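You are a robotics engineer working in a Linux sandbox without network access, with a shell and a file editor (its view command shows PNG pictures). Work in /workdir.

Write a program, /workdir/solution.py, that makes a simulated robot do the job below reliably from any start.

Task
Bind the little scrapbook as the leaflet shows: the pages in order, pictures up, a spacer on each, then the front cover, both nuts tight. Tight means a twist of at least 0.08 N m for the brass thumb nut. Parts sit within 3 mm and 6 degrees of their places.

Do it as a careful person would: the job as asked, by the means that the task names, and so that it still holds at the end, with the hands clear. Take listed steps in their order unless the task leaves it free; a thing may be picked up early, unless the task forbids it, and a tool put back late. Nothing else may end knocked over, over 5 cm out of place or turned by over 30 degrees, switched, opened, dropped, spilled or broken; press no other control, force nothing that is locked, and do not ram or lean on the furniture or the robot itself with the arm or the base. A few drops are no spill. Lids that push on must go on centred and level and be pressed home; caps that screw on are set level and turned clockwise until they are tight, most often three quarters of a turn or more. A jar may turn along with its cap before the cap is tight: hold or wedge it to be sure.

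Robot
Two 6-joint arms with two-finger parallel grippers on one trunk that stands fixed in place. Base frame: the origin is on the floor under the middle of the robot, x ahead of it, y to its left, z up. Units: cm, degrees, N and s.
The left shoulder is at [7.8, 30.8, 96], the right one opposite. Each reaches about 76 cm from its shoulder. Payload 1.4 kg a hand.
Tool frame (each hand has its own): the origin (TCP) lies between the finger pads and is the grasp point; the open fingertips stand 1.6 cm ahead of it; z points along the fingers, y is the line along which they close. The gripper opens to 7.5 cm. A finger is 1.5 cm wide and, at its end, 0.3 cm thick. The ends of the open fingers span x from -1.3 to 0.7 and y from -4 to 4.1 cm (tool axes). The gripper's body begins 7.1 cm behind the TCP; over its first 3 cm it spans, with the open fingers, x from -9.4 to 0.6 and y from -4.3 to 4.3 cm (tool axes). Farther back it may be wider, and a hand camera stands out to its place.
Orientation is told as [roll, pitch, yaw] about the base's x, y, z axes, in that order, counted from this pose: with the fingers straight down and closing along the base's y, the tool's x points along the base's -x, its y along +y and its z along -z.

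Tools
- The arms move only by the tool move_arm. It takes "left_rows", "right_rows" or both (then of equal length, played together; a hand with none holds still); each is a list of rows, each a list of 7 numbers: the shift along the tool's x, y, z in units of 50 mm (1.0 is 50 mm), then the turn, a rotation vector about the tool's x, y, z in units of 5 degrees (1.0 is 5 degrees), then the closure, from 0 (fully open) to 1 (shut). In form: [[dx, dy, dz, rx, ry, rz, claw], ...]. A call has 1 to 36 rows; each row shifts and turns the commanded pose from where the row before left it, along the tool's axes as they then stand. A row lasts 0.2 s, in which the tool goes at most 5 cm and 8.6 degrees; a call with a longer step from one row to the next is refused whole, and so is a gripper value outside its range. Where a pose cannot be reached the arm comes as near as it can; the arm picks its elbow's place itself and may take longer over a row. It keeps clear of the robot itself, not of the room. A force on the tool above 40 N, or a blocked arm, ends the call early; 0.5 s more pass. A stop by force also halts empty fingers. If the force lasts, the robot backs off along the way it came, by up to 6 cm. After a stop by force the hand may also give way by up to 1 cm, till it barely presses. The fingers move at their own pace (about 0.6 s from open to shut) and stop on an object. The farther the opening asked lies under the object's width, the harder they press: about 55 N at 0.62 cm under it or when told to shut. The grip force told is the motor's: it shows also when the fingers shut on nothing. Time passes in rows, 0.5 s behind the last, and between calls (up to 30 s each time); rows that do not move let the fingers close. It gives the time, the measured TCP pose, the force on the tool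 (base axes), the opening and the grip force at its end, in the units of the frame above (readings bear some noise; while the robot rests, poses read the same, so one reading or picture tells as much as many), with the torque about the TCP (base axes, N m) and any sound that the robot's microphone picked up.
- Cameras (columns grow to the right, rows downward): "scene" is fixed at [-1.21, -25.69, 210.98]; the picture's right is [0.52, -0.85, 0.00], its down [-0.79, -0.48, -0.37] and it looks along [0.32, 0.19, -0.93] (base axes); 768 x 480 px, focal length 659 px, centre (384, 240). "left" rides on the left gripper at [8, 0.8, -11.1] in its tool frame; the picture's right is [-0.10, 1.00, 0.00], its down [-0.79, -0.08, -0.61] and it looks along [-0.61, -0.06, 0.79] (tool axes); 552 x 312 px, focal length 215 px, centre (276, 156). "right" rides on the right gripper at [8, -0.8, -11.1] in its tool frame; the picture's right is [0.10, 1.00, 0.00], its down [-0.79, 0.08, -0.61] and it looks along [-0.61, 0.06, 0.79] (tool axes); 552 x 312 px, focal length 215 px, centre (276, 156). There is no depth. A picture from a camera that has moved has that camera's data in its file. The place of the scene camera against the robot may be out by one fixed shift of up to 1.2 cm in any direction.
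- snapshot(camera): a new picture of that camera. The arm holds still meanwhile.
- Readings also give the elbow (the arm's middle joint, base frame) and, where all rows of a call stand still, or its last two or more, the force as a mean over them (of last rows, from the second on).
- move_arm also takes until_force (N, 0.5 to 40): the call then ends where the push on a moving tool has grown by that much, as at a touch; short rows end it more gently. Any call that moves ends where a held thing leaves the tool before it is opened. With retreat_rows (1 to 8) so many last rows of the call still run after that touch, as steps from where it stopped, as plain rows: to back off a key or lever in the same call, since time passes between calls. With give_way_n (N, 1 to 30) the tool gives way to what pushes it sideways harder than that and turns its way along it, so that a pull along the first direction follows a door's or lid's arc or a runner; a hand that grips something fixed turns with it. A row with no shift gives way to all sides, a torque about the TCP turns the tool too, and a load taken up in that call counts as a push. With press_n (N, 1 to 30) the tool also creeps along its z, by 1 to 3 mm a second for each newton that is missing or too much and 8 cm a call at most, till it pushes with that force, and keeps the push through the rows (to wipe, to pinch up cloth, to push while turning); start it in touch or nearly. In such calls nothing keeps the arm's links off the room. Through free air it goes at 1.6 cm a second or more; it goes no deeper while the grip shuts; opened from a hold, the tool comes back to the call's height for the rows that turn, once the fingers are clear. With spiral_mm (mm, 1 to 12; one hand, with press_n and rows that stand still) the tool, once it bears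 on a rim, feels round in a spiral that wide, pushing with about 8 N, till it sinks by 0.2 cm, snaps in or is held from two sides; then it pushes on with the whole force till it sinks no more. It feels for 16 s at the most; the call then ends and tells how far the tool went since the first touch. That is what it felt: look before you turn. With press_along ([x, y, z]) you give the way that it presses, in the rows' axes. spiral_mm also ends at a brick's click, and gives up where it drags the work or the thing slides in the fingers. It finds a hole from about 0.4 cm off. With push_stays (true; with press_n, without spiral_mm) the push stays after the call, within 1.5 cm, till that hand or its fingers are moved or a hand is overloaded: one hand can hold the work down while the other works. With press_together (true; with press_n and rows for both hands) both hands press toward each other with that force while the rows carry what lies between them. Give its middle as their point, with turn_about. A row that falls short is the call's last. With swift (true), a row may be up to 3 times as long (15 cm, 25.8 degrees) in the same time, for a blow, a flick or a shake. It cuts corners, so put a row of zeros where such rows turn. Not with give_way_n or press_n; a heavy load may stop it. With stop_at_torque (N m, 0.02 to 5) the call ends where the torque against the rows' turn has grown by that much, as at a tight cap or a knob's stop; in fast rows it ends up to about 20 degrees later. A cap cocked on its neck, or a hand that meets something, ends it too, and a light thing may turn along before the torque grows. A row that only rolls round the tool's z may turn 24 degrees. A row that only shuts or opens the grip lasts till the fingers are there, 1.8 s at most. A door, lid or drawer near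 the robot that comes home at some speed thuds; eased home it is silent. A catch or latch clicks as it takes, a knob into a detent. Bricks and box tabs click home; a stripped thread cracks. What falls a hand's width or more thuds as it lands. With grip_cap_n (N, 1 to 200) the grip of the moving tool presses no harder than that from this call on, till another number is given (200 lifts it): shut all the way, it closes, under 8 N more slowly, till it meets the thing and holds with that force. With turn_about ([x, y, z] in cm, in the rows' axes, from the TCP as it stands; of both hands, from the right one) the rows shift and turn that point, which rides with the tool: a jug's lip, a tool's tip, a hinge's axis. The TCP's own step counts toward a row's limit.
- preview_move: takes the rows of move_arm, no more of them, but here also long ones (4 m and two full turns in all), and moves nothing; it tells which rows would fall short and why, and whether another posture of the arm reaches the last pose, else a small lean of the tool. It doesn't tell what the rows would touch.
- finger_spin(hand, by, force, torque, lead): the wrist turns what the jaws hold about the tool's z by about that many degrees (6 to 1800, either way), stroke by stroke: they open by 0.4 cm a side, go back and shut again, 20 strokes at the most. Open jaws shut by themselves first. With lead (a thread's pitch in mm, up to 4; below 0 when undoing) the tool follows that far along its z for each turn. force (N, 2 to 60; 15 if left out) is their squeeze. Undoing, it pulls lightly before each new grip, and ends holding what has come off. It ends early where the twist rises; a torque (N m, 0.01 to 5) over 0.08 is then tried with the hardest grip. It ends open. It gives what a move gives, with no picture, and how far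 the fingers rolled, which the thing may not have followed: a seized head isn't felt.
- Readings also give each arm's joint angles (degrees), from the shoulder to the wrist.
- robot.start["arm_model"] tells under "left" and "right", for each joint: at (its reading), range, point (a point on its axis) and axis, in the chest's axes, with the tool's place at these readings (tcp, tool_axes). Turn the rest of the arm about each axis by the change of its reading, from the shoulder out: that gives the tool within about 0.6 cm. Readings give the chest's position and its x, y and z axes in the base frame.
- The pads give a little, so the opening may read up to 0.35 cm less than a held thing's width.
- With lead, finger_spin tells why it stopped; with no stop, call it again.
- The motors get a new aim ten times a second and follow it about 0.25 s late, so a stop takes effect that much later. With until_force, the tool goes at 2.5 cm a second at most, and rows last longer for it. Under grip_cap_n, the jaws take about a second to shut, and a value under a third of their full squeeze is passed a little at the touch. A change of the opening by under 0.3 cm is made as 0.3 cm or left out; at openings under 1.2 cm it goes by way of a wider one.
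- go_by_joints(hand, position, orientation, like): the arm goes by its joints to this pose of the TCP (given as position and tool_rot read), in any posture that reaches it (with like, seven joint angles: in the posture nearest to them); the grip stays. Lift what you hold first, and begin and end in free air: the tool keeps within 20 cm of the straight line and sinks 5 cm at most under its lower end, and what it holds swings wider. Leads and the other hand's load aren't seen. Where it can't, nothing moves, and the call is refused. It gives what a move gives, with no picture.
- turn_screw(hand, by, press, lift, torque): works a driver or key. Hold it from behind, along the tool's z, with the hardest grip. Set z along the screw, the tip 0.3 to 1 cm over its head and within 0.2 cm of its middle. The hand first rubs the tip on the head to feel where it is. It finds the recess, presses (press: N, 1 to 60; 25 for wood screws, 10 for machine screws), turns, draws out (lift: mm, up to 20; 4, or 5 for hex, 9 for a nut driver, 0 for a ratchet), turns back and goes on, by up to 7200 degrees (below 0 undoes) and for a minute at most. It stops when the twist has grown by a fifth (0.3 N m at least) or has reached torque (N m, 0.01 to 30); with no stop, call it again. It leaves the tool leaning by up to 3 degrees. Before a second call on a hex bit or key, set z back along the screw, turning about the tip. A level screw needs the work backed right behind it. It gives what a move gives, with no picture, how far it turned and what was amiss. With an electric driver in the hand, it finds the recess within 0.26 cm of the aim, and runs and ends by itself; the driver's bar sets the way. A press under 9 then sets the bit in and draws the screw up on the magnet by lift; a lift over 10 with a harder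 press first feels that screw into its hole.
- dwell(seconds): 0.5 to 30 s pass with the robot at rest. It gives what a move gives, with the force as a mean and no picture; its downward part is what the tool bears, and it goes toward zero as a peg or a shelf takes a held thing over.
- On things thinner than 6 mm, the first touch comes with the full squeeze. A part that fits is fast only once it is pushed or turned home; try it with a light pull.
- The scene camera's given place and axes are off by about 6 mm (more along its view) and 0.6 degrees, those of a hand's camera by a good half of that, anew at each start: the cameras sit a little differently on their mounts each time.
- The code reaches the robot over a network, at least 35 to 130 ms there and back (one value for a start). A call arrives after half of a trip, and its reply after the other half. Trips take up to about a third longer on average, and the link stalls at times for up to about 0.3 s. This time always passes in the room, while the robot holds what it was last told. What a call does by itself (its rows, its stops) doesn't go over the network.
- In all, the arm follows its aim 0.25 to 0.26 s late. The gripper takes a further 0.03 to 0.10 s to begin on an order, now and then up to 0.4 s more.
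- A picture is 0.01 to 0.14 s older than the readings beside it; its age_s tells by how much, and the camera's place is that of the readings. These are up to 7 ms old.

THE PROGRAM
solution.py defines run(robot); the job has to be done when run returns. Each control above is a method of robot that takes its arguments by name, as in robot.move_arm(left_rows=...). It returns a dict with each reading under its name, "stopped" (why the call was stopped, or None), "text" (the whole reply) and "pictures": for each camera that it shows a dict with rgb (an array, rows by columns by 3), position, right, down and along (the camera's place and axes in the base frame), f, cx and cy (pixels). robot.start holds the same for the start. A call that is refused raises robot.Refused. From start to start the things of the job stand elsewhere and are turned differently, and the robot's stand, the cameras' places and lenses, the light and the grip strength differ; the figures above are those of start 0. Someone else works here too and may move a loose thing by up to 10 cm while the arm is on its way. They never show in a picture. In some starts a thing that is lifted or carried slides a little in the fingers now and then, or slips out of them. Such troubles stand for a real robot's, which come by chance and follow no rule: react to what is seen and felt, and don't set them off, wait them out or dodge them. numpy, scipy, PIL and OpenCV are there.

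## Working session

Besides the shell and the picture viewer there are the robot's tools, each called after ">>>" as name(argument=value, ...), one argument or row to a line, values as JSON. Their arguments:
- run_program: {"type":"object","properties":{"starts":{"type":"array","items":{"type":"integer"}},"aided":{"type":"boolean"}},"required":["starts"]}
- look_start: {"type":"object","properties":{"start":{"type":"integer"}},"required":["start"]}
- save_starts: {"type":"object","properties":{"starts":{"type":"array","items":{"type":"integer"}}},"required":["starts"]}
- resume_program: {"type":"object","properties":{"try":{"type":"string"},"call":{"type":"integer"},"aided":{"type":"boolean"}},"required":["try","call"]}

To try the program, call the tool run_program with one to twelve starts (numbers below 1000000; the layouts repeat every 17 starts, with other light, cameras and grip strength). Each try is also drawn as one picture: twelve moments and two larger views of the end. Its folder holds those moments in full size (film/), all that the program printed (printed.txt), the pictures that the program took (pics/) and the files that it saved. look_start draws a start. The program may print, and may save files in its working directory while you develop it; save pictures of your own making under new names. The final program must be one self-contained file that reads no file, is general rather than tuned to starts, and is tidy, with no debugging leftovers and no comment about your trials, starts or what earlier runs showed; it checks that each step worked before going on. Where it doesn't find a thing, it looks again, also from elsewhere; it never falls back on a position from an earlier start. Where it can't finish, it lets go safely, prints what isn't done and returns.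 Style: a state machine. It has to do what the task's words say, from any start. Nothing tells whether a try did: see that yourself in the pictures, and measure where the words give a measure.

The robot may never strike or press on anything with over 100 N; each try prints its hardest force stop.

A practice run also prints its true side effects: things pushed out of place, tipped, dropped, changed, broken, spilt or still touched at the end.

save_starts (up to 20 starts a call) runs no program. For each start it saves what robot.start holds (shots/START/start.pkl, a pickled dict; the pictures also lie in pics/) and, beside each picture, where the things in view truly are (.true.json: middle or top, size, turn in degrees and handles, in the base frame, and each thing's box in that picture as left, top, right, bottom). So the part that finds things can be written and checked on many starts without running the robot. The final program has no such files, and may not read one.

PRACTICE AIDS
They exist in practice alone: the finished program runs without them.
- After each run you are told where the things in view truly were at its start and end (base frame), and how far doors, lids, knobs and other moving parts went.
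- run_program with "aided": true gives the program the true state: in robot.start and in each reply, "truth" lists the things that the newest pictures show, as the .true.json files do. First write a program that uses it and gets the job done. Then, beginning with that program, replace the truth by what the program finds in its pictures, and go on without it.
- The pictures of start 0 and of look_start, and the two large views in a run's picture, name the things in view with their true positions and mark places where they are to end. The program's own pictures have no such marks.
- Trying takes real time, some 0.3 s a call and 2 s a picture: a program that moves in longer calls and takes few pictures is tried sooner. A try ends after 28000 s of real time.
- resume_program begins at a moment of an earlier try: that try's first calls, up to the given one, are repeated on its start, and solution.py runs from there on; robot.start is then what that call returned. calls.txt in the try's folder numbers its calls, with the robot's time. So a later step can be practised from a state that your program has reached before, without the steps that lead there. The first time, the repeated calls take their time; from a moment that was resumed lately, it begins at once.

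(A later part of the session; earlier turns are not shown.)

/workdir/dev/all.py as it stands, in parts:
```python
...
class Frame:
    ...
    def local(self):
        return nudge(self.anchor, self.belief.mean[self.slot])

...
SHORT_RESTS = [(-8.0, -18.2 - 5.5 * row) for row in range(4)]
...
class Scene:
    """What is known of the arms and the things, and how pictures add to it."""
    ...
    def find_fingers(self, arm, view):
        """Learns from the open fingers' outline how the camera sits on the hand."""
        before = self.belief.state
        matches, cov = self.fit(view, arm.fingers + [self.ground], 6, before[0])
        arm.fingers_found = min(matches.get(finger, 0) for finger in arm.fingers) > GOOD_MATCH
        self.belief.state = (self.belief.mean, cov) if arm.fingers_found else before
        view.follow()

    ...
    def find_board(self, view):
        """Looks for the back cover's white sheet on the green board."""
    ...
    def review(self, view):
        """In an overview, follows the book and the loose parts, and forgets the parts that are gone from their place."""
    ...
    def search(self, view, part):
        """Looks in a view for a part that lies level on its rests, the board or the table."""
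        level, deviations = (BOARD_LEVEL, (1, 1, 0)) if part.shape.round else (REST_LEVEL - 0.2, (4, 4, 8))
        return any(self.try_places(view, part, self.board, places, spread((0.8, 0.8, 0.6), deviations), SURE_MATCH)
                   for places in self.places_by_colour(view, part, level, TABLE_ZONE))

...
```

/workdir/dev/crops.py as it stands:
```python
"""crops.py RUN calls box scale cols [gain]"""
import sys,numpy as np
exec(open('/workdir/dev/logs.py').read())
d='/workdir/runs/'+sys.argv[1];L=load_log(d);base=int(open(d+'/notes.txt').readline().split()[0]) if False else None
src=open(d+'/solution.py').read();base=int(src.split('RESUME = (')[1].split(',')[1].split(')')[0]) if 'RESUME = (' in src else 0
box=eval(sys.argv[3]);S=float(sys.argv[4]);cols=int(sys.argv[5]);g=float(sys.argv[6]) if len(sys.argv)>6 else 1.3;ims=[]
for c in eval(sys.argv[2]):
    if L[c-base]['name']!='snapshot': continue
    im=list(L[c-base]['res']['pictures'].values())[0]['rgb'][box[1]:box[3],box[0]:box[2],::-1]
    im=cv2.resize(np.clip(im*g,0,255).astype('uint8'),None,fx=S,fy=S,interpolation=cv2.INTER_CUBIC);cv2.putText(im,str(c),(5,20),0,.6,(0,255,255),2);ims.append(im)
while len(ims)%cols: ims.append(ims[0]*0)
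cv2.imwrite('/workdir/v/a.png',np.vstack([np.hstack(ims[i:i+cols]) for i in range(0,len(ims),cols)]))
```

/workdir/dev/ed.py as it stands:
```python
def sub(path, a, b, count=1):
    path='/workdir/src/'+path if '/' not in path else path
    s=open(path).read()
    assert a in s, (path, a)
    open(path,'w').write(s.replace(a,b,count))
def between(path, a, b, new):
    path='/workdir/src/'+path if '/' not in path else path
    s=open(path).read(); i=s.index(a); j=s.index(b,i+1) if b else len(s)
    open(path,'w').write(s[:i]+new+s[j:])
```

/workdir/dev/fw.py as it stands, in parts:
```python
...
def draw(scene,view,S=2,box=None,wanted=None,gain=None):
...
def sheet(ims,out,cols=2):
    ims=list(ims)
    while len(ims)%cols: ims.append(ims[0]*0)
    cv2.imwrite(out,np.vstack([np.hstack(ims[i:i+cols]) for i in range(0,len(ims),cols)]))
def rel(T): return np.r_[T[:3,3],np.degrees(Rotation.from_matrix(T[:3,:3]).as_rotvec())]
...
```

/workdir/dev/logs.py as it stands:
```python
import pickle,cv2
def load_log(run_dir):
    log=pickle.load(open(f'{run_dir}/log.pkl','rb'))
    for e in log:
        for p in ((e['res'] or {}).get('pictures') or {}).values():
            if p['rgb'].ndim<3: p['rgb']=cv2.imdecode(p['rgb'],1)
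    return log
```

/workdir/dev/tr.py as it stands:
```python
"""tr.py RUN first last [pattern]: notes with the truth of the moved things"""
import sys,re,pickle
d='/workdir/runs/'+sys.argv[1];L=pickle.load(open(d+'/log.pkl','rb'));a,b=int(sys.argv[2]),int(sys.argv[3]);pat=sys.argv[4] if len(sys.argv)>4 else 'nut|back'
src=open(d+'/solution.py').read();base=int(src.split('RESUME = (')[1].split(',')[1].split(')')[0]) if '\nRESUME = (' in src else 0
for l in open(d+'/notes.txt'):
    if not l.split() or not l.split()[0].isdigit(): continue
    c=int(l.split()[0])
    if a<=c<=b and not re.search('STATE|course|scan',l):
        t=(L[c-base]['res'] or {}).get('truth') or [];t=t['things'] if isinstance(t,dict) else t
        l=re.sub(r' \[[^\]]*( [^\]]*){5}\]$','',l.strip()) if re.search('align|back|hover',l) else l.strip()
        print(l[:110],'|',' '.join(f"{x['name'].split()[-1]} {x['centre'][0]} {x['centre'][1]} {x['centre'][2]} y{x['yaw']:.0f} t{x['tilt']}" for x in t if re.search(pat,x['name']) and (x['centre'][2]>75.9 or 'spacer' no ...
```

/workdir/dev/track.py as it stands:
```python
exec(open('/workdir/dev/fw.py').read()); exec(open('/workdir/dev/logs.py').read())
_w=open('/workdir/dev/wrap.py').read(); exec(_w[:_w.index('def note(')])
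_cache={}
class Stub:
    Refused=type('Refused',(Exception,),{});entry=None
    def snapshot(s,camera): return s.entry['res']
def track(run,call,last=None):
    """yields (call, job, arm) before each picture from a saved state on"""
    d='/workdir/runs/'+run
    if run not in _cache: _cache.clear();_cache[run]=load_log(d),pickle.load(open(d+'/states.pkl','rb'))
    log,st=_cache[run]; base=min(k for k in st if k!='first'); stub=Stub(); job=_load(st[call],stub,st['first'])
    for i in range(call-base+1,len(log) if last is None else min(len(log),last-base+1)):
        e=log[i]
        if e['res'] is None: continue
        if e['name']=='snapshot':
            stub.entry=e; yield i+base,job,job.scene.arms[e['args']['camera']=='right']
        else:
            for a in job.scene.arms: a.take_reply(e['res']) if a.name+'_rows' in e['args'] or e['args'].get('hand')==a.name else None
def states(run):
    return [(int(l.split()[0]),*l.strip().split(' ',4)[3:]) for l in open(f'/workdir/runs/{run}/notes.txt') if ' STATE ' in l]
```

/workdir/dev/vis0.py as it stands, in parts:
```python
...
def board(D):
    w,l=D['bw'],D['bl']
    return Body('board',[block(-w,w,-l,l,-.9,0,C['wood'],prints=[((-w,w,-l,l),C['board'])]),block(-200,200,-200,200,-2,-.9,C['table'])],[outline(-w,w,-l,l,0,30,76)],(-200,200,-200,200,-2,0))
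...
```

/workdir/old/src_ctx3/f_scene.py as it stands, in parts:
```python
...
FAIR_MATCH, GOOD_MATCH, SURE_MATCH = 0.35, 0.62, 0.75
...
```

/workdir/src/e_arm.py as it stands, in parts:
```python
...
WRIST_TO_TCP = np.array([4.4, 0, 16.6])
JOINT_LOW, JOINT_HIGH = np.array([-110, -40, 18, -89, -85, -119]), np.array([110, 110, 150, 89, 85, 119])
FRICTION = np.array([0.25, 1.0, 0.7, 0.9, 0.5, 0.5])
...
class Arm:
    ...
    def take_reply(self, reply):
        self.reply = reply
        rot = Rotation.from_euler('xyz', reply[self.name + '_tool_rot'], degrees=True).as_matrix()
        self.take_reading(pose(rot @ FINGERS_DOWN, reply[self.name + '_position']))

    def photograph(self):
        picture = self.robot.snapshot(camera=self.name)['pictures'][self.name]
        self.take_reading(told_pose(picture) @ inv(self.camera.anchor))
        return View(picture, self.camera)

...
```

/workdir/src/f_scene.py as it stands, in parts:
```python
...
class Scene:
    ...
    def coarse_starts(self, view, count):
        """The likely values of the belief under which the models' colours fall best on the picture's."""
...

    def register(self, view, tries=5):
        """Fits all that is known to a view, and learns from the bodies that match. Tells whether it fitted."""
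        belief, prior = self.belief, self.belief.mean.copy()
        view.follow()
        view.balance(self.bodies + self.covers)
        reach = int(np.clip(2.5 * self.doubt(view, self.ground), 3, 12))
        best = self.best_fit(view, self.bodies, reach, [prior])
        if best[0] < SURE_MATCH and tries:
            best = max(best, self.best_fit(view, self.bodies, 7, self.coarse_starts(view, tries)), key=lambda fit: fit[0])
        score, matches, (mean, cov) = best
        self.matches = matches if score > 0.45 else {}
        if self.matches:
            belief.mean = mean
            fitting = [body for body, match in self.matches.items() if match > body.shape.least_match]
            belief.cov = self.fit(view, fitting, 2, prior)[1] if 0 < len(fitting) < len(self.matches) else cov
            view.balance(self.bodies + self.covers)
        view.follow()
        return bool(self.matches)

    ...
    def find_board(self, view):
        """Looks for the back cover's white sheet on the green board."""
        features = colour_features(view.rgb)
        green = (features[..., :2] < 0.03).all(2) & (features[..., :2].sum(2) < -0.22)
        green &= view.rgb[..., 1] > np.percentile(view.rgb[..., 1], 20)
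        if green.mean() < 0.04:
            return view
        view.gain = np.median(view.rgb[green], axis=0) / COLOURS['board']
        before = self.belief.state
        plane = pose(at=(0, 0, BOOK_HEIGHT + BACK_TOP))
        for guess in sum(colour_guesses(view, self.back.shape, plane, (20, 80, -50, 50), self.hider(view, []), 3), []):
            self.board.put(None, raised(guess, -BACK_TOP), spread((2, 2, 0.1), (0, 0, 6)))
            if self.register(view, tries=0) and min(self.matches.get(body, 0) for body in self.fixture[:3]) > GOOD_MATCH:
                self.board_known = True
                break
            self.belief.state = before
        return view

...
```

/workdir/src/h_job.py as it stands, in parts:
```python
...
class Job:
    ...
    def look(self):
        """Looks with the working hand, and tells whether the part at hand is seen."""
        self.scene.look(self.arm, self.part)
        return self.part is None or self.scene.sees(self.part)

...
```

```bash
cd /workdir; for r in 200030 200034 200025 200032; do echo == $r; awk '/ STATE /{st=$4" "$5" "$6} /SETBACK|GONE/{print $0" <"st">"}' runs/026_start$r/notes.txt | cut -c1-140; done; python dev/events.py 026_start200030 026_start200034 026_start200025 026_start200032 | cut -c1-150
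```

```text
== 200030
353 486s SETBACK the front cover does not go on the posts <thread front cover>
656 982s SETBACK the nut does not come over its post <set_nut nut >
695 1036s SETBACK the nut has not caught its thread <start_thread nut >
709 1067s SETBACK no hand can reach for the nut <choose nut >
715 1080s SETBACK no hand can reach for the nut <choose nut >
725 1094s SETBACK the nut is not seen under the hand <pick nut >
730 1100s GONE nut 0.00 [-10.74 -5.82 -1.22 -3.64 2.56 -4.82] <find nut >
782 1170s SETBACK the nut does not come over its post <set_nut nut >
820 1215s SETBACK the nut does not come over its post <set_nut nut >
846 1256s SETBACK the posts are out of reach with this grip on the nut <carry nut >
860 1287s SETBACK no hand can reach for the nut <choose nut >
888 1328s SETBACK a picture shows nothing that is known <carry nut >
== 200034
90 127s SETBACK the left arm stopped: stopped in row 7 (left hand): the held thing left the tool; the commanded pose is now the measured one
147 199s SETBACK the spacer does not lie on the stack <check_seat spacer >
366 486s SETBACK the nut does not lie as it seemed to <pick nut >
371 493s SETBACK no hand can reach for the nut <choose nut >
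530 830s SETBACK the fingers do not come round the nut <regrip nut >
== 200025
184 250s SETBACK the spacer does not go on the posts <thread spacer >
201 266s SETBACK the spacer does not lie on the stack <check_seat spacer >
219 289s SETBACK the fingers did not close on the spacer <pick spacer >
586 869s SETBACK the nut does not lie as it seemed to <pick nut >
594 882s SETBACK the nut does not lie as it seemed to <pick nut >
602 893s SETBACK the nut does not lie as it seemed to <pick nut >
610 906s SETBACK the nut does not lie as it seemed to <pick nut >
618 918s SETBACK the nut does not lie as it seemed to <pick nut >
626 930s SETBACK the nut does not lie as it seemed to <pick nut >
634 942s SETBACK the nut does not lie as it seemed to <pick nut >
642 954s SETBACK the nut does not lie as it seemed to <pick nut >
706 1072s SETBACK the nut does not lie as it seemed to <pick nut >
== 200032
32 64s SETBACK the blue page is not seen in the hand <thread blue page>
35 70s SETBACK a picture shows nothing that is known <recover blue page>
107 256s SETBACK the blue page does not lie on the stack <check_seat blue page>
112 267s GONE nut 0.32 [-2.71 1.22 -1.00 -0.03 -0.19 0.00] <find blue page>
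181 434s SETBACK the blue page does not lie on the stack <check_seat blue page>
187 450s SETBACK no hand can reach for the blue page <choose blue page>
196 477s SETBACK a pose is beyond the left arm <pick blue page>
274 667s SETBACK the blue page does not lie on the stack <check_seat blue page>
282 687s SETBACK the blue page does not lie on the stack <check_seat blue page>
322 783s SETBACK the blue page does not lie on the stack <check_seat blue page>
401 912s SETBACK the blue page does not go on the posts <thread blue page>
451 1013s SETBACK the blue page does not lie on the stack <check_seat blue page>
457 1028s SETBACK no hand can reach for the blue page <choose blue page>
474 1077s SETBACK the hand does not come down where it should <pick blue page>
== 026_start200030 1026
9 MOVED scrapbook leaflet [83.6, -11.8, 86.8] -79.0 0 []
709 MOVED brass thumb nut [43.7, -11.1, 74.9] 0.0 0 [[56.2, -37.5, 74.9], [54.1, -49.1, 74.0], [55.2, -37.2, 75.3], [55.3, -4.2, 82.3]]
725 MOVED brass thumb nut [45.8, -20.3, 74.9] 5.0 0 [[56.2, -37.5, 74.9], [54.1, -49.1, 74.0], [55.2, -37.2, 75.3], [55.3, -4.2, 82.3]]
== 026_start200034 660
6 MOVED scrapbook leaflet [70.7, 3.9, 86.8] -79.0 0 []
90 stopped in row 7 (left hand): the held thing left the tool; the comman
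95 MOVED yellow scrapbook page [40.1, 34.9, 75.7] -87.0 0 [[41.2, 34.5, 75.7], [40.6, 34.3, 77.1]]
366 MOVED brass thumb nut [46.7, -25.1, 74.9] -91.0 0 [[41.2, -22.5, 74.9], [42.7, -30.7, 74.9]]
== 026_start200025 871
6 MOVED scrapbook leaflet [81.1, -6.4, 86.8] -78.0 0 []
673 MOVED brass thumb nut [38.8, -5.4, 74.9] 132.0 0 [[50.0, -33.9, 74.9], [51.7, -42.6, 74.9], [48.8, -33.6, 75.5], [51.6, -0.7, 82.1]]
== 026_start200032 479
11 MOVED scrapbook leaflet [86.0, -6.7, 86.8] -101.0 0 []
```

```bash
cd /workdir; python dev/tr.py 026_start200032 12 40 "blue|back" | cut -c1-200; python dev/crops.py 026_start200032 "range(22,40)" "(0,0,552,312)" 1 3 1.3
```

```text
14 35s grip left carry [0.00 0.65 1.44 109.46 109.46 -30.89] 5.60 7.50 | page 47.0 10.0 75.7 y-90 t0 back 54.5 -5.1 77.1 y-90 t0
17 41s FOLLOWED blue page 0.55 0.70 [-0.15 0.49 -0.02 -0.08 -0.01 -0.03] | page 47.0 10.0 75.7 y-90 t0 back 54.5 -5.1 77.1 y-90 t0
17 41s FOLLOWED blue page 0.70 0.92 [-0.01 0.30 -0.09 -0.03 0.00 -0.00] | page 47.0 10.0 75.7 y-90 t0 back 54.5 -5.1 77.1 y-90 t0
19 46s hover [0.34 0.04 0.27] 0.98 | page 47.0 10.0 75.7 y-90 t0 back 54.5 -5.1 77.1 y-90 t0
21 50s hover [0.03 0.00 0.12] 0.99 | page 47.0 10.0 75.7 y-90 t0 back 54.5 -5.1 77.1 y-90 t0
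23 52s down [0.08 -0.12 0.01] 0.99 | page 47.0 10.0 75.7 y-90 t0 back 54.5 -5.1 77.1 y-90 t0
25 54s shut 5.58 9.40 [-8.28 15.97 0.98 1.43 0.82 1.31] 1.00 | page 46.8 9.9 75.7 y-90 t0 back 54.5 -5.1 77.1 y-90 t0
27 56s lifted 5.58 [-0.00 0.22 -0.23 0.04 0.12 0.04] 0.99 | page 46.1 10.1 76.5 y-90 t2 back 54.5 -5.1 77.1 y-90 t0
32 64s SETBACK the blue page is not seen in the hand | page 54.5 -4.9 76.1 y-90 t0 back 54.5 -5.0 77.1 y-90 t0
35 70s SETBACK a picture shows nothing that is known | page 54.0 -4.7 77.6 y-90 t2 back 54.0 -4.8 78.7 y-90 t2
```

View /workdir/v/a.png

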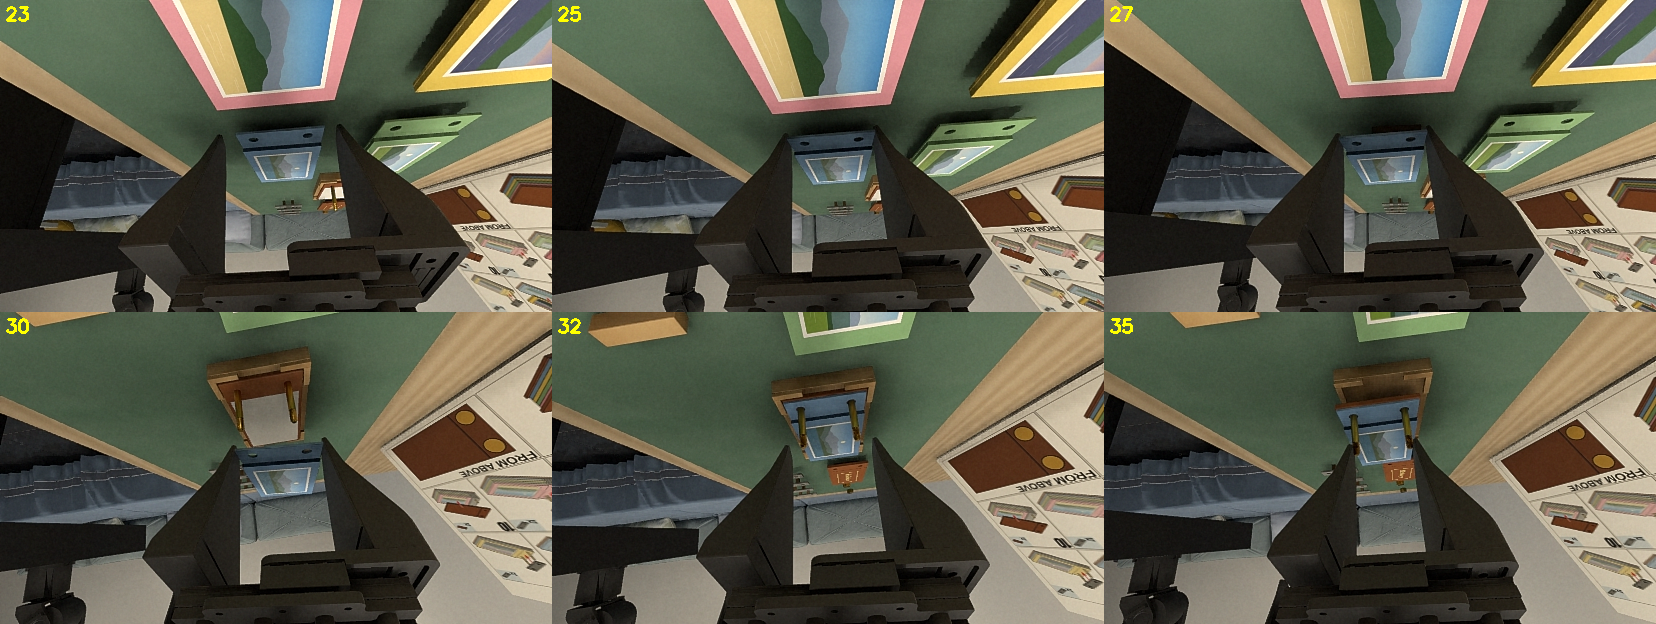

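```bash
cd /workdir; sed -n 1,32p runs/026_start200032/notes.txt | cut -c1-140; python - <<'EOF'
import pickle
for run,a,b in (('026_start200032',26,37),('026_start200034',87,93)):
  L=pickle.load(open(f'/workdir/runs/{run}/log.pkl','rb'))
  for c in range(a,b):
    e=L[c];r=e['res'];t=r.get('truth') or [];t=t['things'] if isinstance(t,dict) else t
    print(c,e['name'],r.get('time_s'),r.get('left_position'),r.get('left_width'),r.get('left_finger_force'),r.get('left_contact_force'),len(e['args'].get('left_rows',[])),[(x['name'][:4],x['centre']) for x in t if ('blue' if '32' in run else 'yellow') in x['name']],[l for l in r['text'].split('\n') if 'ound' in l and 'chest' not in l], list(r.keys()) if c==27 else '')
EOF
```

```text
0 0s STATE start None
4 6s STATE survey None
6 9s FOUND blue page 1.00 [-8.20 16.16 1.28 0.61 1.10 0.45] 1.24 2
6 9s FOUND yellow page 0.98 [0.94 30.87 1.14 0.70 0.87 0.49] 1.10 2
6 9s FOUND green page 1.00 [1.04 16.28 1.02 0.75 1.24 0.40] 1.43 2
6 9s FOUND spacer 1.00 [-7.98 -29.07 -0.04 -2.33 -0.12 2.42] 2.35 1
6 9s FOUND spacer 0.99 [-8.06 -23.39 0.08 -2.78 -0.82 3.68] 2.91 1
6 9s FOUND spacer 0.99 [-8.11 -17.78 0.14 -2.17 -1.05 3.05] 2.42 1
6 9s FOUND spacer 1.00 [-7.96 -34.57 -0.05 -2.26 0.40 2.27] 2.30 1
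6 9s FOUND nut 0.85 [-2.72 1.56 -1.00 -0.15 -0.05 -0.15] 0.17 1
6 9s scan True ['pink page', 'front cover', 'nut']
8 19s FOLLOWED nut 0.52 0.75 [-0.07 -0.07 0.07 -0.00 -0.00 0.00]
8 19s FOUND pink page 1.00 [-8.32 30.61 1.52 0.72 1.83 0.63] 1.93 2
8 19s FOUND front cover 0.91 [1.92 -16.23 -0.18 -0.40 1.74 -0.67] 1.74 2
8 19s FOUND nut 0.97 [1.77 -31.81 -1.27 -0.32 0.09 -0.19] 0.31 1
8 19s scan True []
11 27s FOLLOWED blue page 0.49 0.70 [0.30 -0.88 -0.19 0.11 0.01 0.03]
11 27s scan True []
13 32s scan True []
13 32s STATE choose None
14 35s grip left carry [0.00 0.65 1.44 109.46 109.46 -30.89] 5.60 7.50
14 35s STATE pick blue page
17 41s FOLLOWED blue page 0.55 0.70 [-0.15 0.49 -0.02 -0.08 -0.01 -0.03]
17 41s FOLLOWED blue page 0.70 0.92 [-0.01 0.30 -0.09 -0.03 0.00 -0.00]
19 46s hover [0.34 0.04 0.27] 0.98
21 50s hover [0.03 0.00 0.12] 0.99
23 52s down [0.08 -0.12 0.01] 0.99
25 54s shut 5.58 9.40 [-8.28 15.97 0.98 1.43 0.82 1.31] 1.00
27 56s lifted 5.58 [-0.00 0.22 -0.23 0.04 0.12 0.04] 0.99
27 56s STATE carry blue page
27 56s course 2.95 [0.00 0.00 0.09 -4.00 -3.00 0.10] None
30 61s course 2.89 [0.00 0.00 0.09 -4.00 -3.00 0.10] None
26 move_arm 56.2 [46.25, 15.64, 77.51] 5.58 8.5 [-0.1, -1.0, -1.5] 4 [('blue', [46.1, 10.1, 76.5])] [] 
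27 snapshot None None None None None 0 [('blue', [46.1, 10.1, 76.5])] [] ['stopped', 'text', 'taken', 'truth', 'pictures']
28 move_arm 59.9 [55.09, -0.21, 81.92] 5.58 8.4 [3.3, -1.6, 0.5] 12 [('blue', [55.1, -5.6, 81.4])] [] 
29 go_by_joints 60.7 [54.95, -0.18, 81.72] 5.58 8.8 [0.4, 0.3, 0.3] 0 [('blue', [54.9, -5.5, 81.2])] [] 
30 snapshot None None None None None 0 [('blue', [54.9, -5.5, 81.2])] [] 
31 move_arm 63.7 [54.56, 0.49, 80.52] 5.62 0.0 [2.3, -1.2, 0.7] 8 [('blue', [54.5, -4.9, 76.1])] [] 
32 snapshot None None None None None 0 [('blue', [54.5, -4.9, 76.1])] [] 
33 move_arm 69.5 [54.14, 0.73, 81.76] 3.95 14.7 [-2.1, 0.7, -1.9] 4 [('blue', [54.0, -4.7, 77.6])] [] 
34 go_by_joints 70.3 [54.16, 0.73, 81.8] 3.95 14.6 [0.4, -0.7, -1.2] 0 [('blue', [54.0, -4.7, 77.6])] [] 
35 snapshot None None None None None 0 [('blue', [54.0, -4.7, 77.6])] [] 
36 move_arm 74.0 [54.05, 0.7, 81.86] 5.34 0.0 [-1.2, -0.5, -0.1] 1 [('blue', [54.0, -4.6, 76.4])] [] 
87 snapshot None None None None None 0 [('yell', [41.2, 34.5, 75.7])] [] 
88 move_arm 124.8 [40.37, 39.75, 78.2] 5.58 10.1 [0.2, 0.1, -1.5] 4 [('yell', [40.6, 34.3, 77.1])] [] 
89 snapshot None None None None None 0 [('yell', [40.6, 34.3, 77.1])] [] 
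90 move_arm 127.0 [40.05, 31.29, 83.37] 4.56 0.2 [2.7, 0.0, -0.6] 15 [('yell', [40.1, 34.9, 75.7])] [] 
91 move_arm 127.8 [40.01, 31.31, 83.35] 6.57 0.0 [-0.3, 0.2, -0.4] 1 [('yell', [40.1, 34.9, 75.7])] [] 
92 move_arm 129.0 [39.99, 31.28, 83.36] 6.57 0.1 [-0.7, -0.3, -0.8] 3 [('yell', [40.1, 34.9, 75.7])] [] 
```

```bash
cd /workdir; cat > dev/t30.py <<'EOF'
"""replay the survey of a run offline"""
exec(open('/workdir/dev/track.py').read())
def survey(run,show=(),verbose=False):
    d='/workdir/runs/'+run;log=load_log(d);stub=Stub();stub.start=log[0]['res'];sc=Scene(stub);ims=[];n=0
    end=[c for c,s,*_ in states(run) if s=='choose'][0]
    for i in range(1,end+1):
        e=log[i]
        if e['res'] is None: continue
        if e['name']!='snapshot':
            for a in sc.arms: a.take_reply(e['res']) if a.name+'_rows' in e['args'] or e['args'].get('hand')==a.name else None
            continue
        stub.entry=e;arm=sc.arms[e['args']['camera']=='right']
        view = sc.look(arm) if sc.board_known else sc.find_board(arm.photograph())
        if not sc.board_known: continue
        m=dict(sc.matches)
        if not arm.fingers_found: sc.find_fingers(arm, view)
        sc.review(view)
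        for part in sc.parts:
            if not part.known: sc.search(view, part)
        if verbose: print(i,arm.name,{b.name:round(float(v),2) for b,v in m.items()},rel(sc.board.pose),sc.belief.mean[arm.offsets],rel(sc.book.local))
        if n in show: ims.append(draw(sc,view,2))
        n+=1
    if ims: sheet(ims,'/workdir/v/a.png',1)
    true=np.array([(-7.5,14.96,0),(1.71,29.46,0),(1.71,14.96,0),(-7.5,29.46,0),(1.71,-16.58,0)]+[(*s,0) for s in SHORT_RESTS])
    err=[np.linalg.norm(true-p.frame.local[:3,3],axis=1).min() if p.known else -1 for p in sc.parts[:9]]
    print(run,np.array(err),[p.frame.local[:3,3].round(1).tolist() if p.known else None for p in sc.nuts],rel(sc.board.pose)[[0,1,2,5]])
    return sc
if __name__=='__main__':
    for run in sys.argv[1:]: survey(run,(0,2) if len(sys.argv)==2 else (),len(sys.argv)==2)
EOF
python dev/t30.py 026_start200032
```

```text
6 left {'board': 0.63, 'cradle': 0.65, 'back': 0.64, 'posts': 0.0, 'rests': 0.2} [53.91 -0.74 75.39 -0.   -0.   -0.45] [-0.15 -1.19 -0.87  3.08  0.71  0.84] [ 0.01  0.01  0.   -0.01 -0.02  0.15]
8 left {'board': 0.35, 'cradle': 0.85, 'back': 0.75, 'posts': 0.09, 'rests': 0.0, 'blue page': 0.99, 'yellow page': 1.0, 'green page': 0.99, 'spacer': 1.0, 'nut': 0.52} [53.93 -0.86 75.38 -0.    0.   -0.96] [-0.2  -1.01 -1.24  3.08  0.84  0.31] [ 0.01  0.02  0.    0.01 -0.05  0.19]
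11 right {'board': 0.36, 'cradle': 0.45, 'back': 0.55, 'posts': 0.04, 'rests': 0.26, 'blue page': 1.0, 'yellow page': 0.93, 'green page': 0.99, 'pink page': 0.99, 'front cover': 0.98, 'spacer': 1.0, 'nut': 1.0} [53.88 -0.76 75.36 -0.   -0.   -0.76] [-0.96 -0.71 -0.86  2.91  2.89 -4.96] [-0.04  0.36  0.08 -1.83 -1.96 -0.42]
13 right {'board': 0.75, 'cradle': 0.5, 'back': 0.71, 'posts': 0.08, 'rests': 0.12, 'green page': 1.0, 'front cover': 0.95, 'spacer': 1.0, 'nut': 1.0} [53.93 -0.69 75.36 -0.   -0.   -0.58] [-0.97 -0.62 -0.56  2.45  2.89 -4.69] [-0.03  0.36  0.07 -1.63 -1.97 -0.51]
026_start200032 [1.87 2.   1.79 2.08 1.33 1.1  1.18 1.25 1.04] [[-2.8, 1.5, -0.8], [1.7, -31.1, -1.0]] [53.93 -0.69 75.36 -0.58]
```

View /workdir/v/a.png

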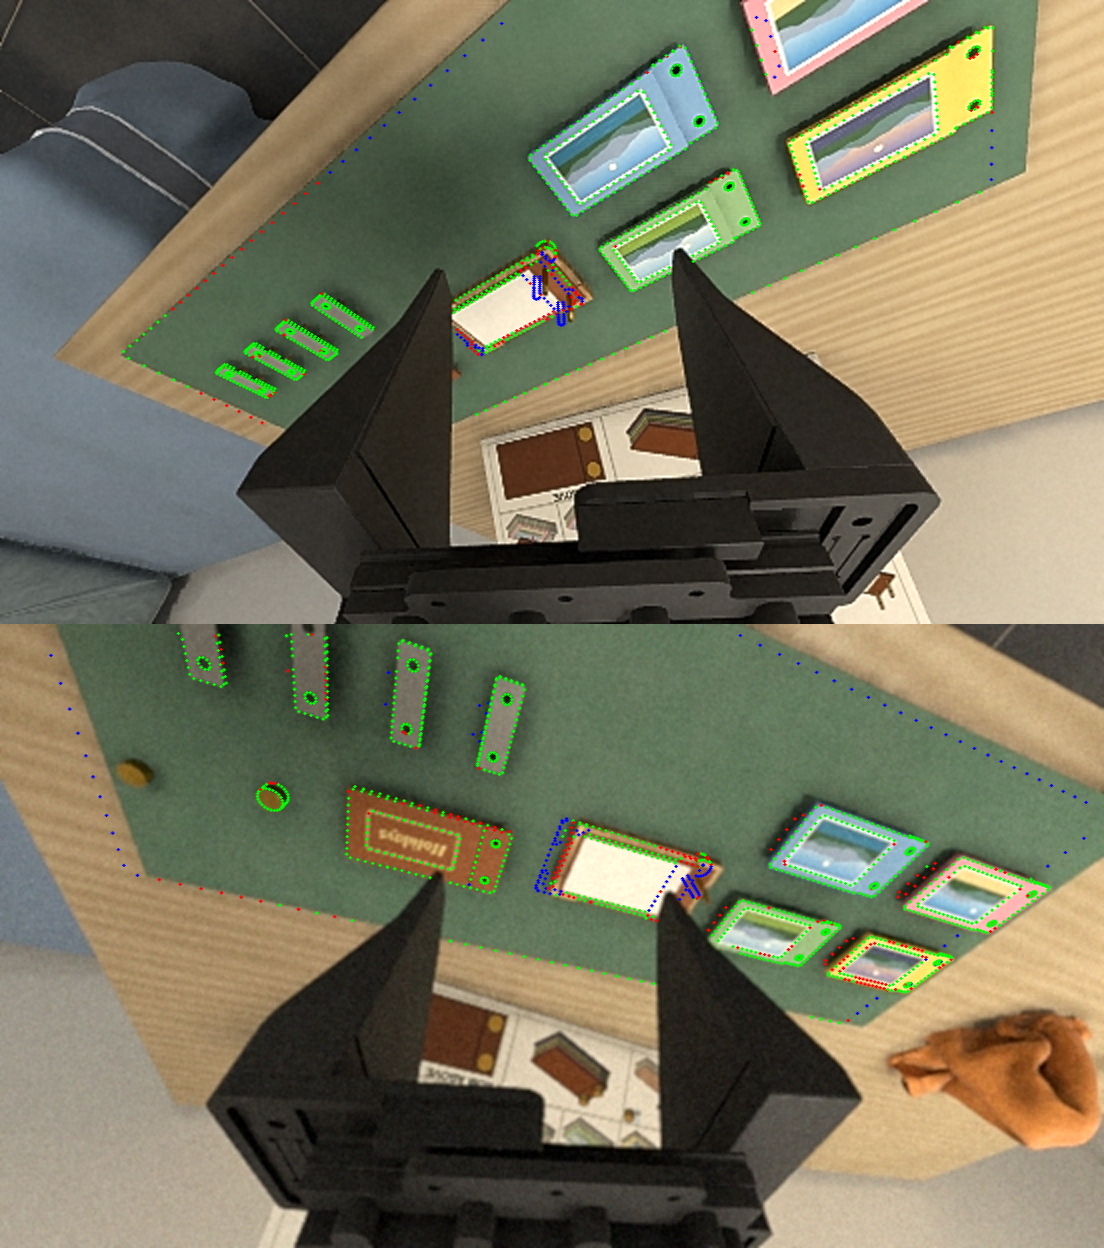

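```bash
cd /workdir; python - <<'EOF'
exec(open('/workdir/dev/ed.py').read())
sub('e_arm.py',"JOINT_LOW, JOINT_HIGH = np.array([-110, -40, 18, -89, -85, -119]), np.array([110, 110, 150, 89, 85, 119])","JOINT_LOW, JOINT_HIGH = np.array([-110, -40, 18, -87.5, -85, -117.5]), np.array([110, 110, 150, 87.5, 85, 117.5])")
sub('/workdir/dev/t30.py',"        if n in show","        rec.append('/'.join(f'{m[b]*100:.0f}' if b in m else '-' for b in sc.fixture))\n        if n in show")
sub('/workdir/dev/t30.py',"ims=[];n=0","ims=[];n=0;rec=[]")
sub('/workdir/dev/t30.py',"print(run,np.array(err),","print(run[4:],rec,round(max(err),2),min(err)<0,")
sub('/workdir/dev/t30.py',",rel(sc.board.pose)[[0,1,2,5]])",")")
EOF
python dev/t30.py $(ls runs | grep -E "^02[1-6]" | grep -v 023) 2>&1 | tr -d "'" | cut -c1-190
```

```text
start1 [99/95/99/73/11, 97/99/100/92/5, 99/91/98/-/0, 100/96/100/62/-] 0.1 False [[3.5, -39.0, -1.0], [2.5, -44.1, -1.9]]
start6 [97/94/98/51/17, 98/95/100/67/8, 95/93/100/72/-, 92/98/100/46/-] 0.1 False [[3.5, -35.6, -1.0], [2.9, -42.3, -1.2]]
start102017 [93/91/96/65/6, 100/92/100/79/-] 1.05 False [[-0.3, -30.5, -1.0], [1.5, -35.5, -1.0]]
start119037 [96/91/92/48/13, 100/96/99/88/5, 99/94/98/68/-, 100/96/100/57/-] 9.42 False [[2.2, -42.3, -1.0], [0.5, -33.6, -1.0]]
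start136061 [100/87/98/33/11, 100/91/98/57/0, 99/94/97/71/-, 98/98/99/56/-] 0.1 False [[1.7, -32.2, -1.0], [2.7, -40.7, -1.1]]
start153080 [100/95/98/59/12, 100/95/100/70/8, 100/97/100/63/-, 99/98/99/56/-] 0.11 False [[1.7, -32.1, -1.0], [3.1, -40.4, -1.0]]
start24 [99/98/99/77/18, 98/96/100/89/9, 100/87/97/55/12, 92/94/99/60/0] 16.23 False [[0.9, -45.1, -1.9], [0.5, -33.4, -1.0]]
start7 [97/92/99/52/18, 100/96/100/78/8, 95/96/100/75/-, 100/95/98/57/-] 0.26 False [[0.8, -45.1, -1.7], [0.6, -33.4, -1.0]]
start41 [96/97/97/57/18, 100/96/100/65/9, 100/96/100/57/-, 99/97/99/54/-] 0.1 False [[0.9, -45.1, -1.8], [0.5, -33.4, -1.0]]
start58 [99/99/99/77/17, 100/97/100/89/10, 100/93/100/92/-, 100/97/99/65/-] 0.08 False [[0.9, -45.1, -1.7], [0.6, -33.4, -1.0]]
start200025 [98/98/98/65/14, 100/96/100/79/5, 97/95/100/77/12, 100/97/100/64/-] 0.1 False [[2.2, -42.3, -1.0], [0.4, -33.6, -1.0]]
start200030 [66/67/75/51/12, 97/96/99/88/16, 99/88/97/73/-, 98/90/96/50/-] 0.11 False [[1.6, -32.1, -1.0], [-0.4, -43.8, -1.9]]
start200032 [63/65/64/0/20, 35/85/75/9/0, 36/45/55/4/26, 75/50/71/8/12] 2.08 False [[-2.8, 1.5, -0.8], [1.7, -31.1, -1.0]]
start200034 [100/97/100/61/16, 100/98/100/72/8, 98/96/97/52/-, 79/92/95/47/-] 0.09 False [[1.6, -32.1, -1.0], [3.1, -40.4, -1.0]]
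```

```bash
cd /workdir; python - <<'EOF'
exec(open('/workdir/dev/ed.py').read())
sub('f_scene.py',"if self.register(view, tries=0) and min(self.matches.get(body, 0) for body in self.fixture[:3]) > GOOD_MATCH:","if self.register(view) and min(self.matches.get(body, 0) for body in self.fixture[:3]) > 0.82:")
sub('f_scene.py',"def register(self, view, tries=5):","def register(self, view):")
sub('f_scene.py',"if best[0] < SURE_MATCH and tries:","if best[0] < SURE_MATCH:")
sub('f_scene.py',"self.coarse_starts(view, tries)","self.coarse_starts(view, 5)")
sub('/workdir/dev/t30.py',"    return sc\n","    for p,e in zip(sc.parts,err):\n        if e>.5: print('   ',p.name,rel(p.frame.local))\n    return sc\n")
EOF
python dev/t30.py 026_start200030 026_start200032 022_start119037 024_start24 022_start102017 2>&1 | tr -d "'" | cut -c1-190; grep -E "FOUND (sp|fr|.* page)|GONE" runs/024_start24/notes.txt | head -14 | cut -c1-100
```

```text
start200030 [100/88/100/58/11, 97/95/97/88/14, 99/89/97/73/-, 98/89/97/49/-] 0.1 False [[1.7, -32.1, -1.0], [-0.4, -43.8, -1.9]]
start200032 [100/91/99/57/12, 99/96/100/61/8, 100/96/97/76/-, 100/95/100/57/-] 0.09 False [[1.6, -32.1, -1.0], [2.6, -40.6, -1.0]]
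start119037 [96/91/92/48/13, 100/96/99/88/5, 99/94/98/68/-, 100/96/100/57/-] 9.42 False [[2.2, -42.3, -1.0], [0.5, -33.6, -1.0]]
    front cover [   1.68  -26.      0.03    0.73    0.45 -179.8 ]
start24 [99/98/99/77/18, 98/96/100/89/9, 100/87/97/55/12, 92/94/99/60/0] 16.23 False [[0.9, -45.1, -1.9], [0.5, -33.4, -1.0]]
    spacer [14.26 -6.3  -0.47  4.79  4.78 91.09]
start102017 [98/98/95/73/9, 100/98/92/-/-, 100/88/94/73/-, 100/94/100/76/-] 0.11 False [[-0.2, -30.4, -1.0], [1.5, -35.4, -1.0]]
6 8s FOUND green page 1.00 [1.69 15.01 0.04 -0.03 -0.15 -0.04] 2
6 8s FOUND spacer 0.95 [-7.90 -34.95 -0.22 -3.02 -0.02 0.66] 1
6 8s FOUND spacer 0.99 [-7.89 -29.37 -0.17 -3.30 -0.22 0.47] 1
6 8s FOUND spacer 0.99 [-7.98 -23.65 0.05 -2.05 0.49 -0.52] 1
6 8s FOUND spacer 0.79 [14.08 -6.21 -0.34 5.68 5.38 91.05] 1
8 17s FOUND blue page 1.00 [-7.56 15.02 0.13 0.23 -0.06 0.12] 2
8 17s FOUND yellow page 1.00 [1.63 29.50 0.15 0.04 -0.30 -0.04] 2
8 17s FOUND pink page 1.00 [-7.54 29.51 0.08 0.78 0.49 0.31] 2
8 17s FOUND front cover 0.94 [2.18 -17.21 -0.62 -0.92 0.41 -0.69] 2
21 40s GONE nut 0.00 [0.56 -33.38 -1.01 -0.01 -0.02 0.00]
```

```bash
cd /workdir; awk '$1>=583 && $1<=720' runs/026_start200025/notes.txt | grep -E "merit|FOUND|FOLL|grip \w+ (carry|set)|shut|SETB" | grep -v STATE | cut -c1-120 | sed -n '1,12p;36,70p'; python dev/nutcrops.py 026_start200025 "[586,591,594,602,650,706,714]" 5 6 24
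```

```text
583 863s grip right carry [-0.20 -0.13 2.10 -46.71 163.66 4.14] 1.63 4.03
586 869s merit 0.67 0.87 0.85 0.33 False
586 869s FOUND nut 0.75 [1.29 -42.90 -0.42 -84.30 46.86 1.03] 96.54 19
586 869s SETBACK the nut does not lie as it seemed to
591 876s grip right set_down [-0.47 0.83 1.31 129.52 -75.44 51.62] 1.63 4.03
594 882s merit 0.52 0.78 0.84 0.42 False
594 882s FOUND nut 0.92 [1.98 -41.98 -1.43 -1.34 -1.50 1.30] 2.23 19
594 882s SETBACK the nut does not lie as it seemed to
599 889s grip right carry [-0.23 -0.11 2.08 -39.96 164.95 3.68] 1.63 4.03
602 893s merit 0.64 0.82 0.84 0.31 False
602 893s FOUND nut 0.79 [1.36 -42.98 -0.21 -92.73 26.91 -1.31] 96.68 19
602 893s SETBACK the nut does not lie as it seemed to
642 954s FOUND nut 0.82 [1.76 -42.34 0.04 99.15 -0.09 -0.24] 98.98 19
642 954s SETBACK the nut does not lie as it seemed to
647 962s grip right set_down [0.01 1.27 0.84 80.33 -80.79 60.98] 1.63 4.03
650 968s merit 0.33 0.64 0.60 0.52 False
650 968s FOUND nut 0.81 [1.82 -42.34 0.05 101.37 -1.41 -1.69] 101.21 19
654 975s FOLLOWED nut 0.63 0.74 [0.00 -0.00 -0.00 -0.00 -0.00 0.00]
660 982s shut 1.52 38.10 [2.31 -42.01 -0.22 90.41 1.16 1.67] 0.58
662 984s FOLLOWED nut 0.57 0.74 [-0.51 -0.07 0.91 -0.00 0.01 -0.00]
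673 1008s FOUND nut 0.85 [-10.97 -5.37 -0.63 -6.83 4.73 1.70] 8.38 19
673 1008s FOUND nut 1.00 [-10.87 -5.29 -0.89 -8.85 4.63 3.99] 10.09 19
674 1014s grip left set_down [-0.21 0.04 2.02 4.47 175.55 -0.17] 1.63 4.03
677 1020s merit 0.86 0.97 0.89 0.18 False
679 1022s FOLLOWED nut 0.73 0.89 [-0.05 0.05 0.09 0.02 -0.00 0.01]
687 1031s shut 1.52 35.30 [-10.67 -5.07 -1.12 -4.86 3.55 10.48] 0.70
702 1062s FOUND nut 0.73 [-10.55 -5.29 0.06 98.67 -2.91 -1.88] 98.54 19
702 1062s FOUND nut 0.73 [-10.84 -6.32 0.17 -73.54 21.51 -1.49] 76.74 19
703 1067s grip left set_down [-0.26 -0.95 1.35 -115.77 -88.44 -47.65] 1.63 4.03
706 1072s merit 0.65 0.76 0.87 0.17 False
706 1072s FOUND nut 1.00 [-10.49 -5.46 -0.84 -0.06 -1.81 1.26] 1.96 19
706 1072s SETBACK the nut does not lie as it seemed to
712 1084s grip right carry [-0.19 -0.15 2.10 -55.52 161.21 4.85] 1.63 4.03
715 1088s merit 0.77 0.98 0.85 0.34 False
715 1088s FOUND nut 0.93 [-10.41 -5.55 -1.39 -2.17 1.60 2.67] 2.77 19
```

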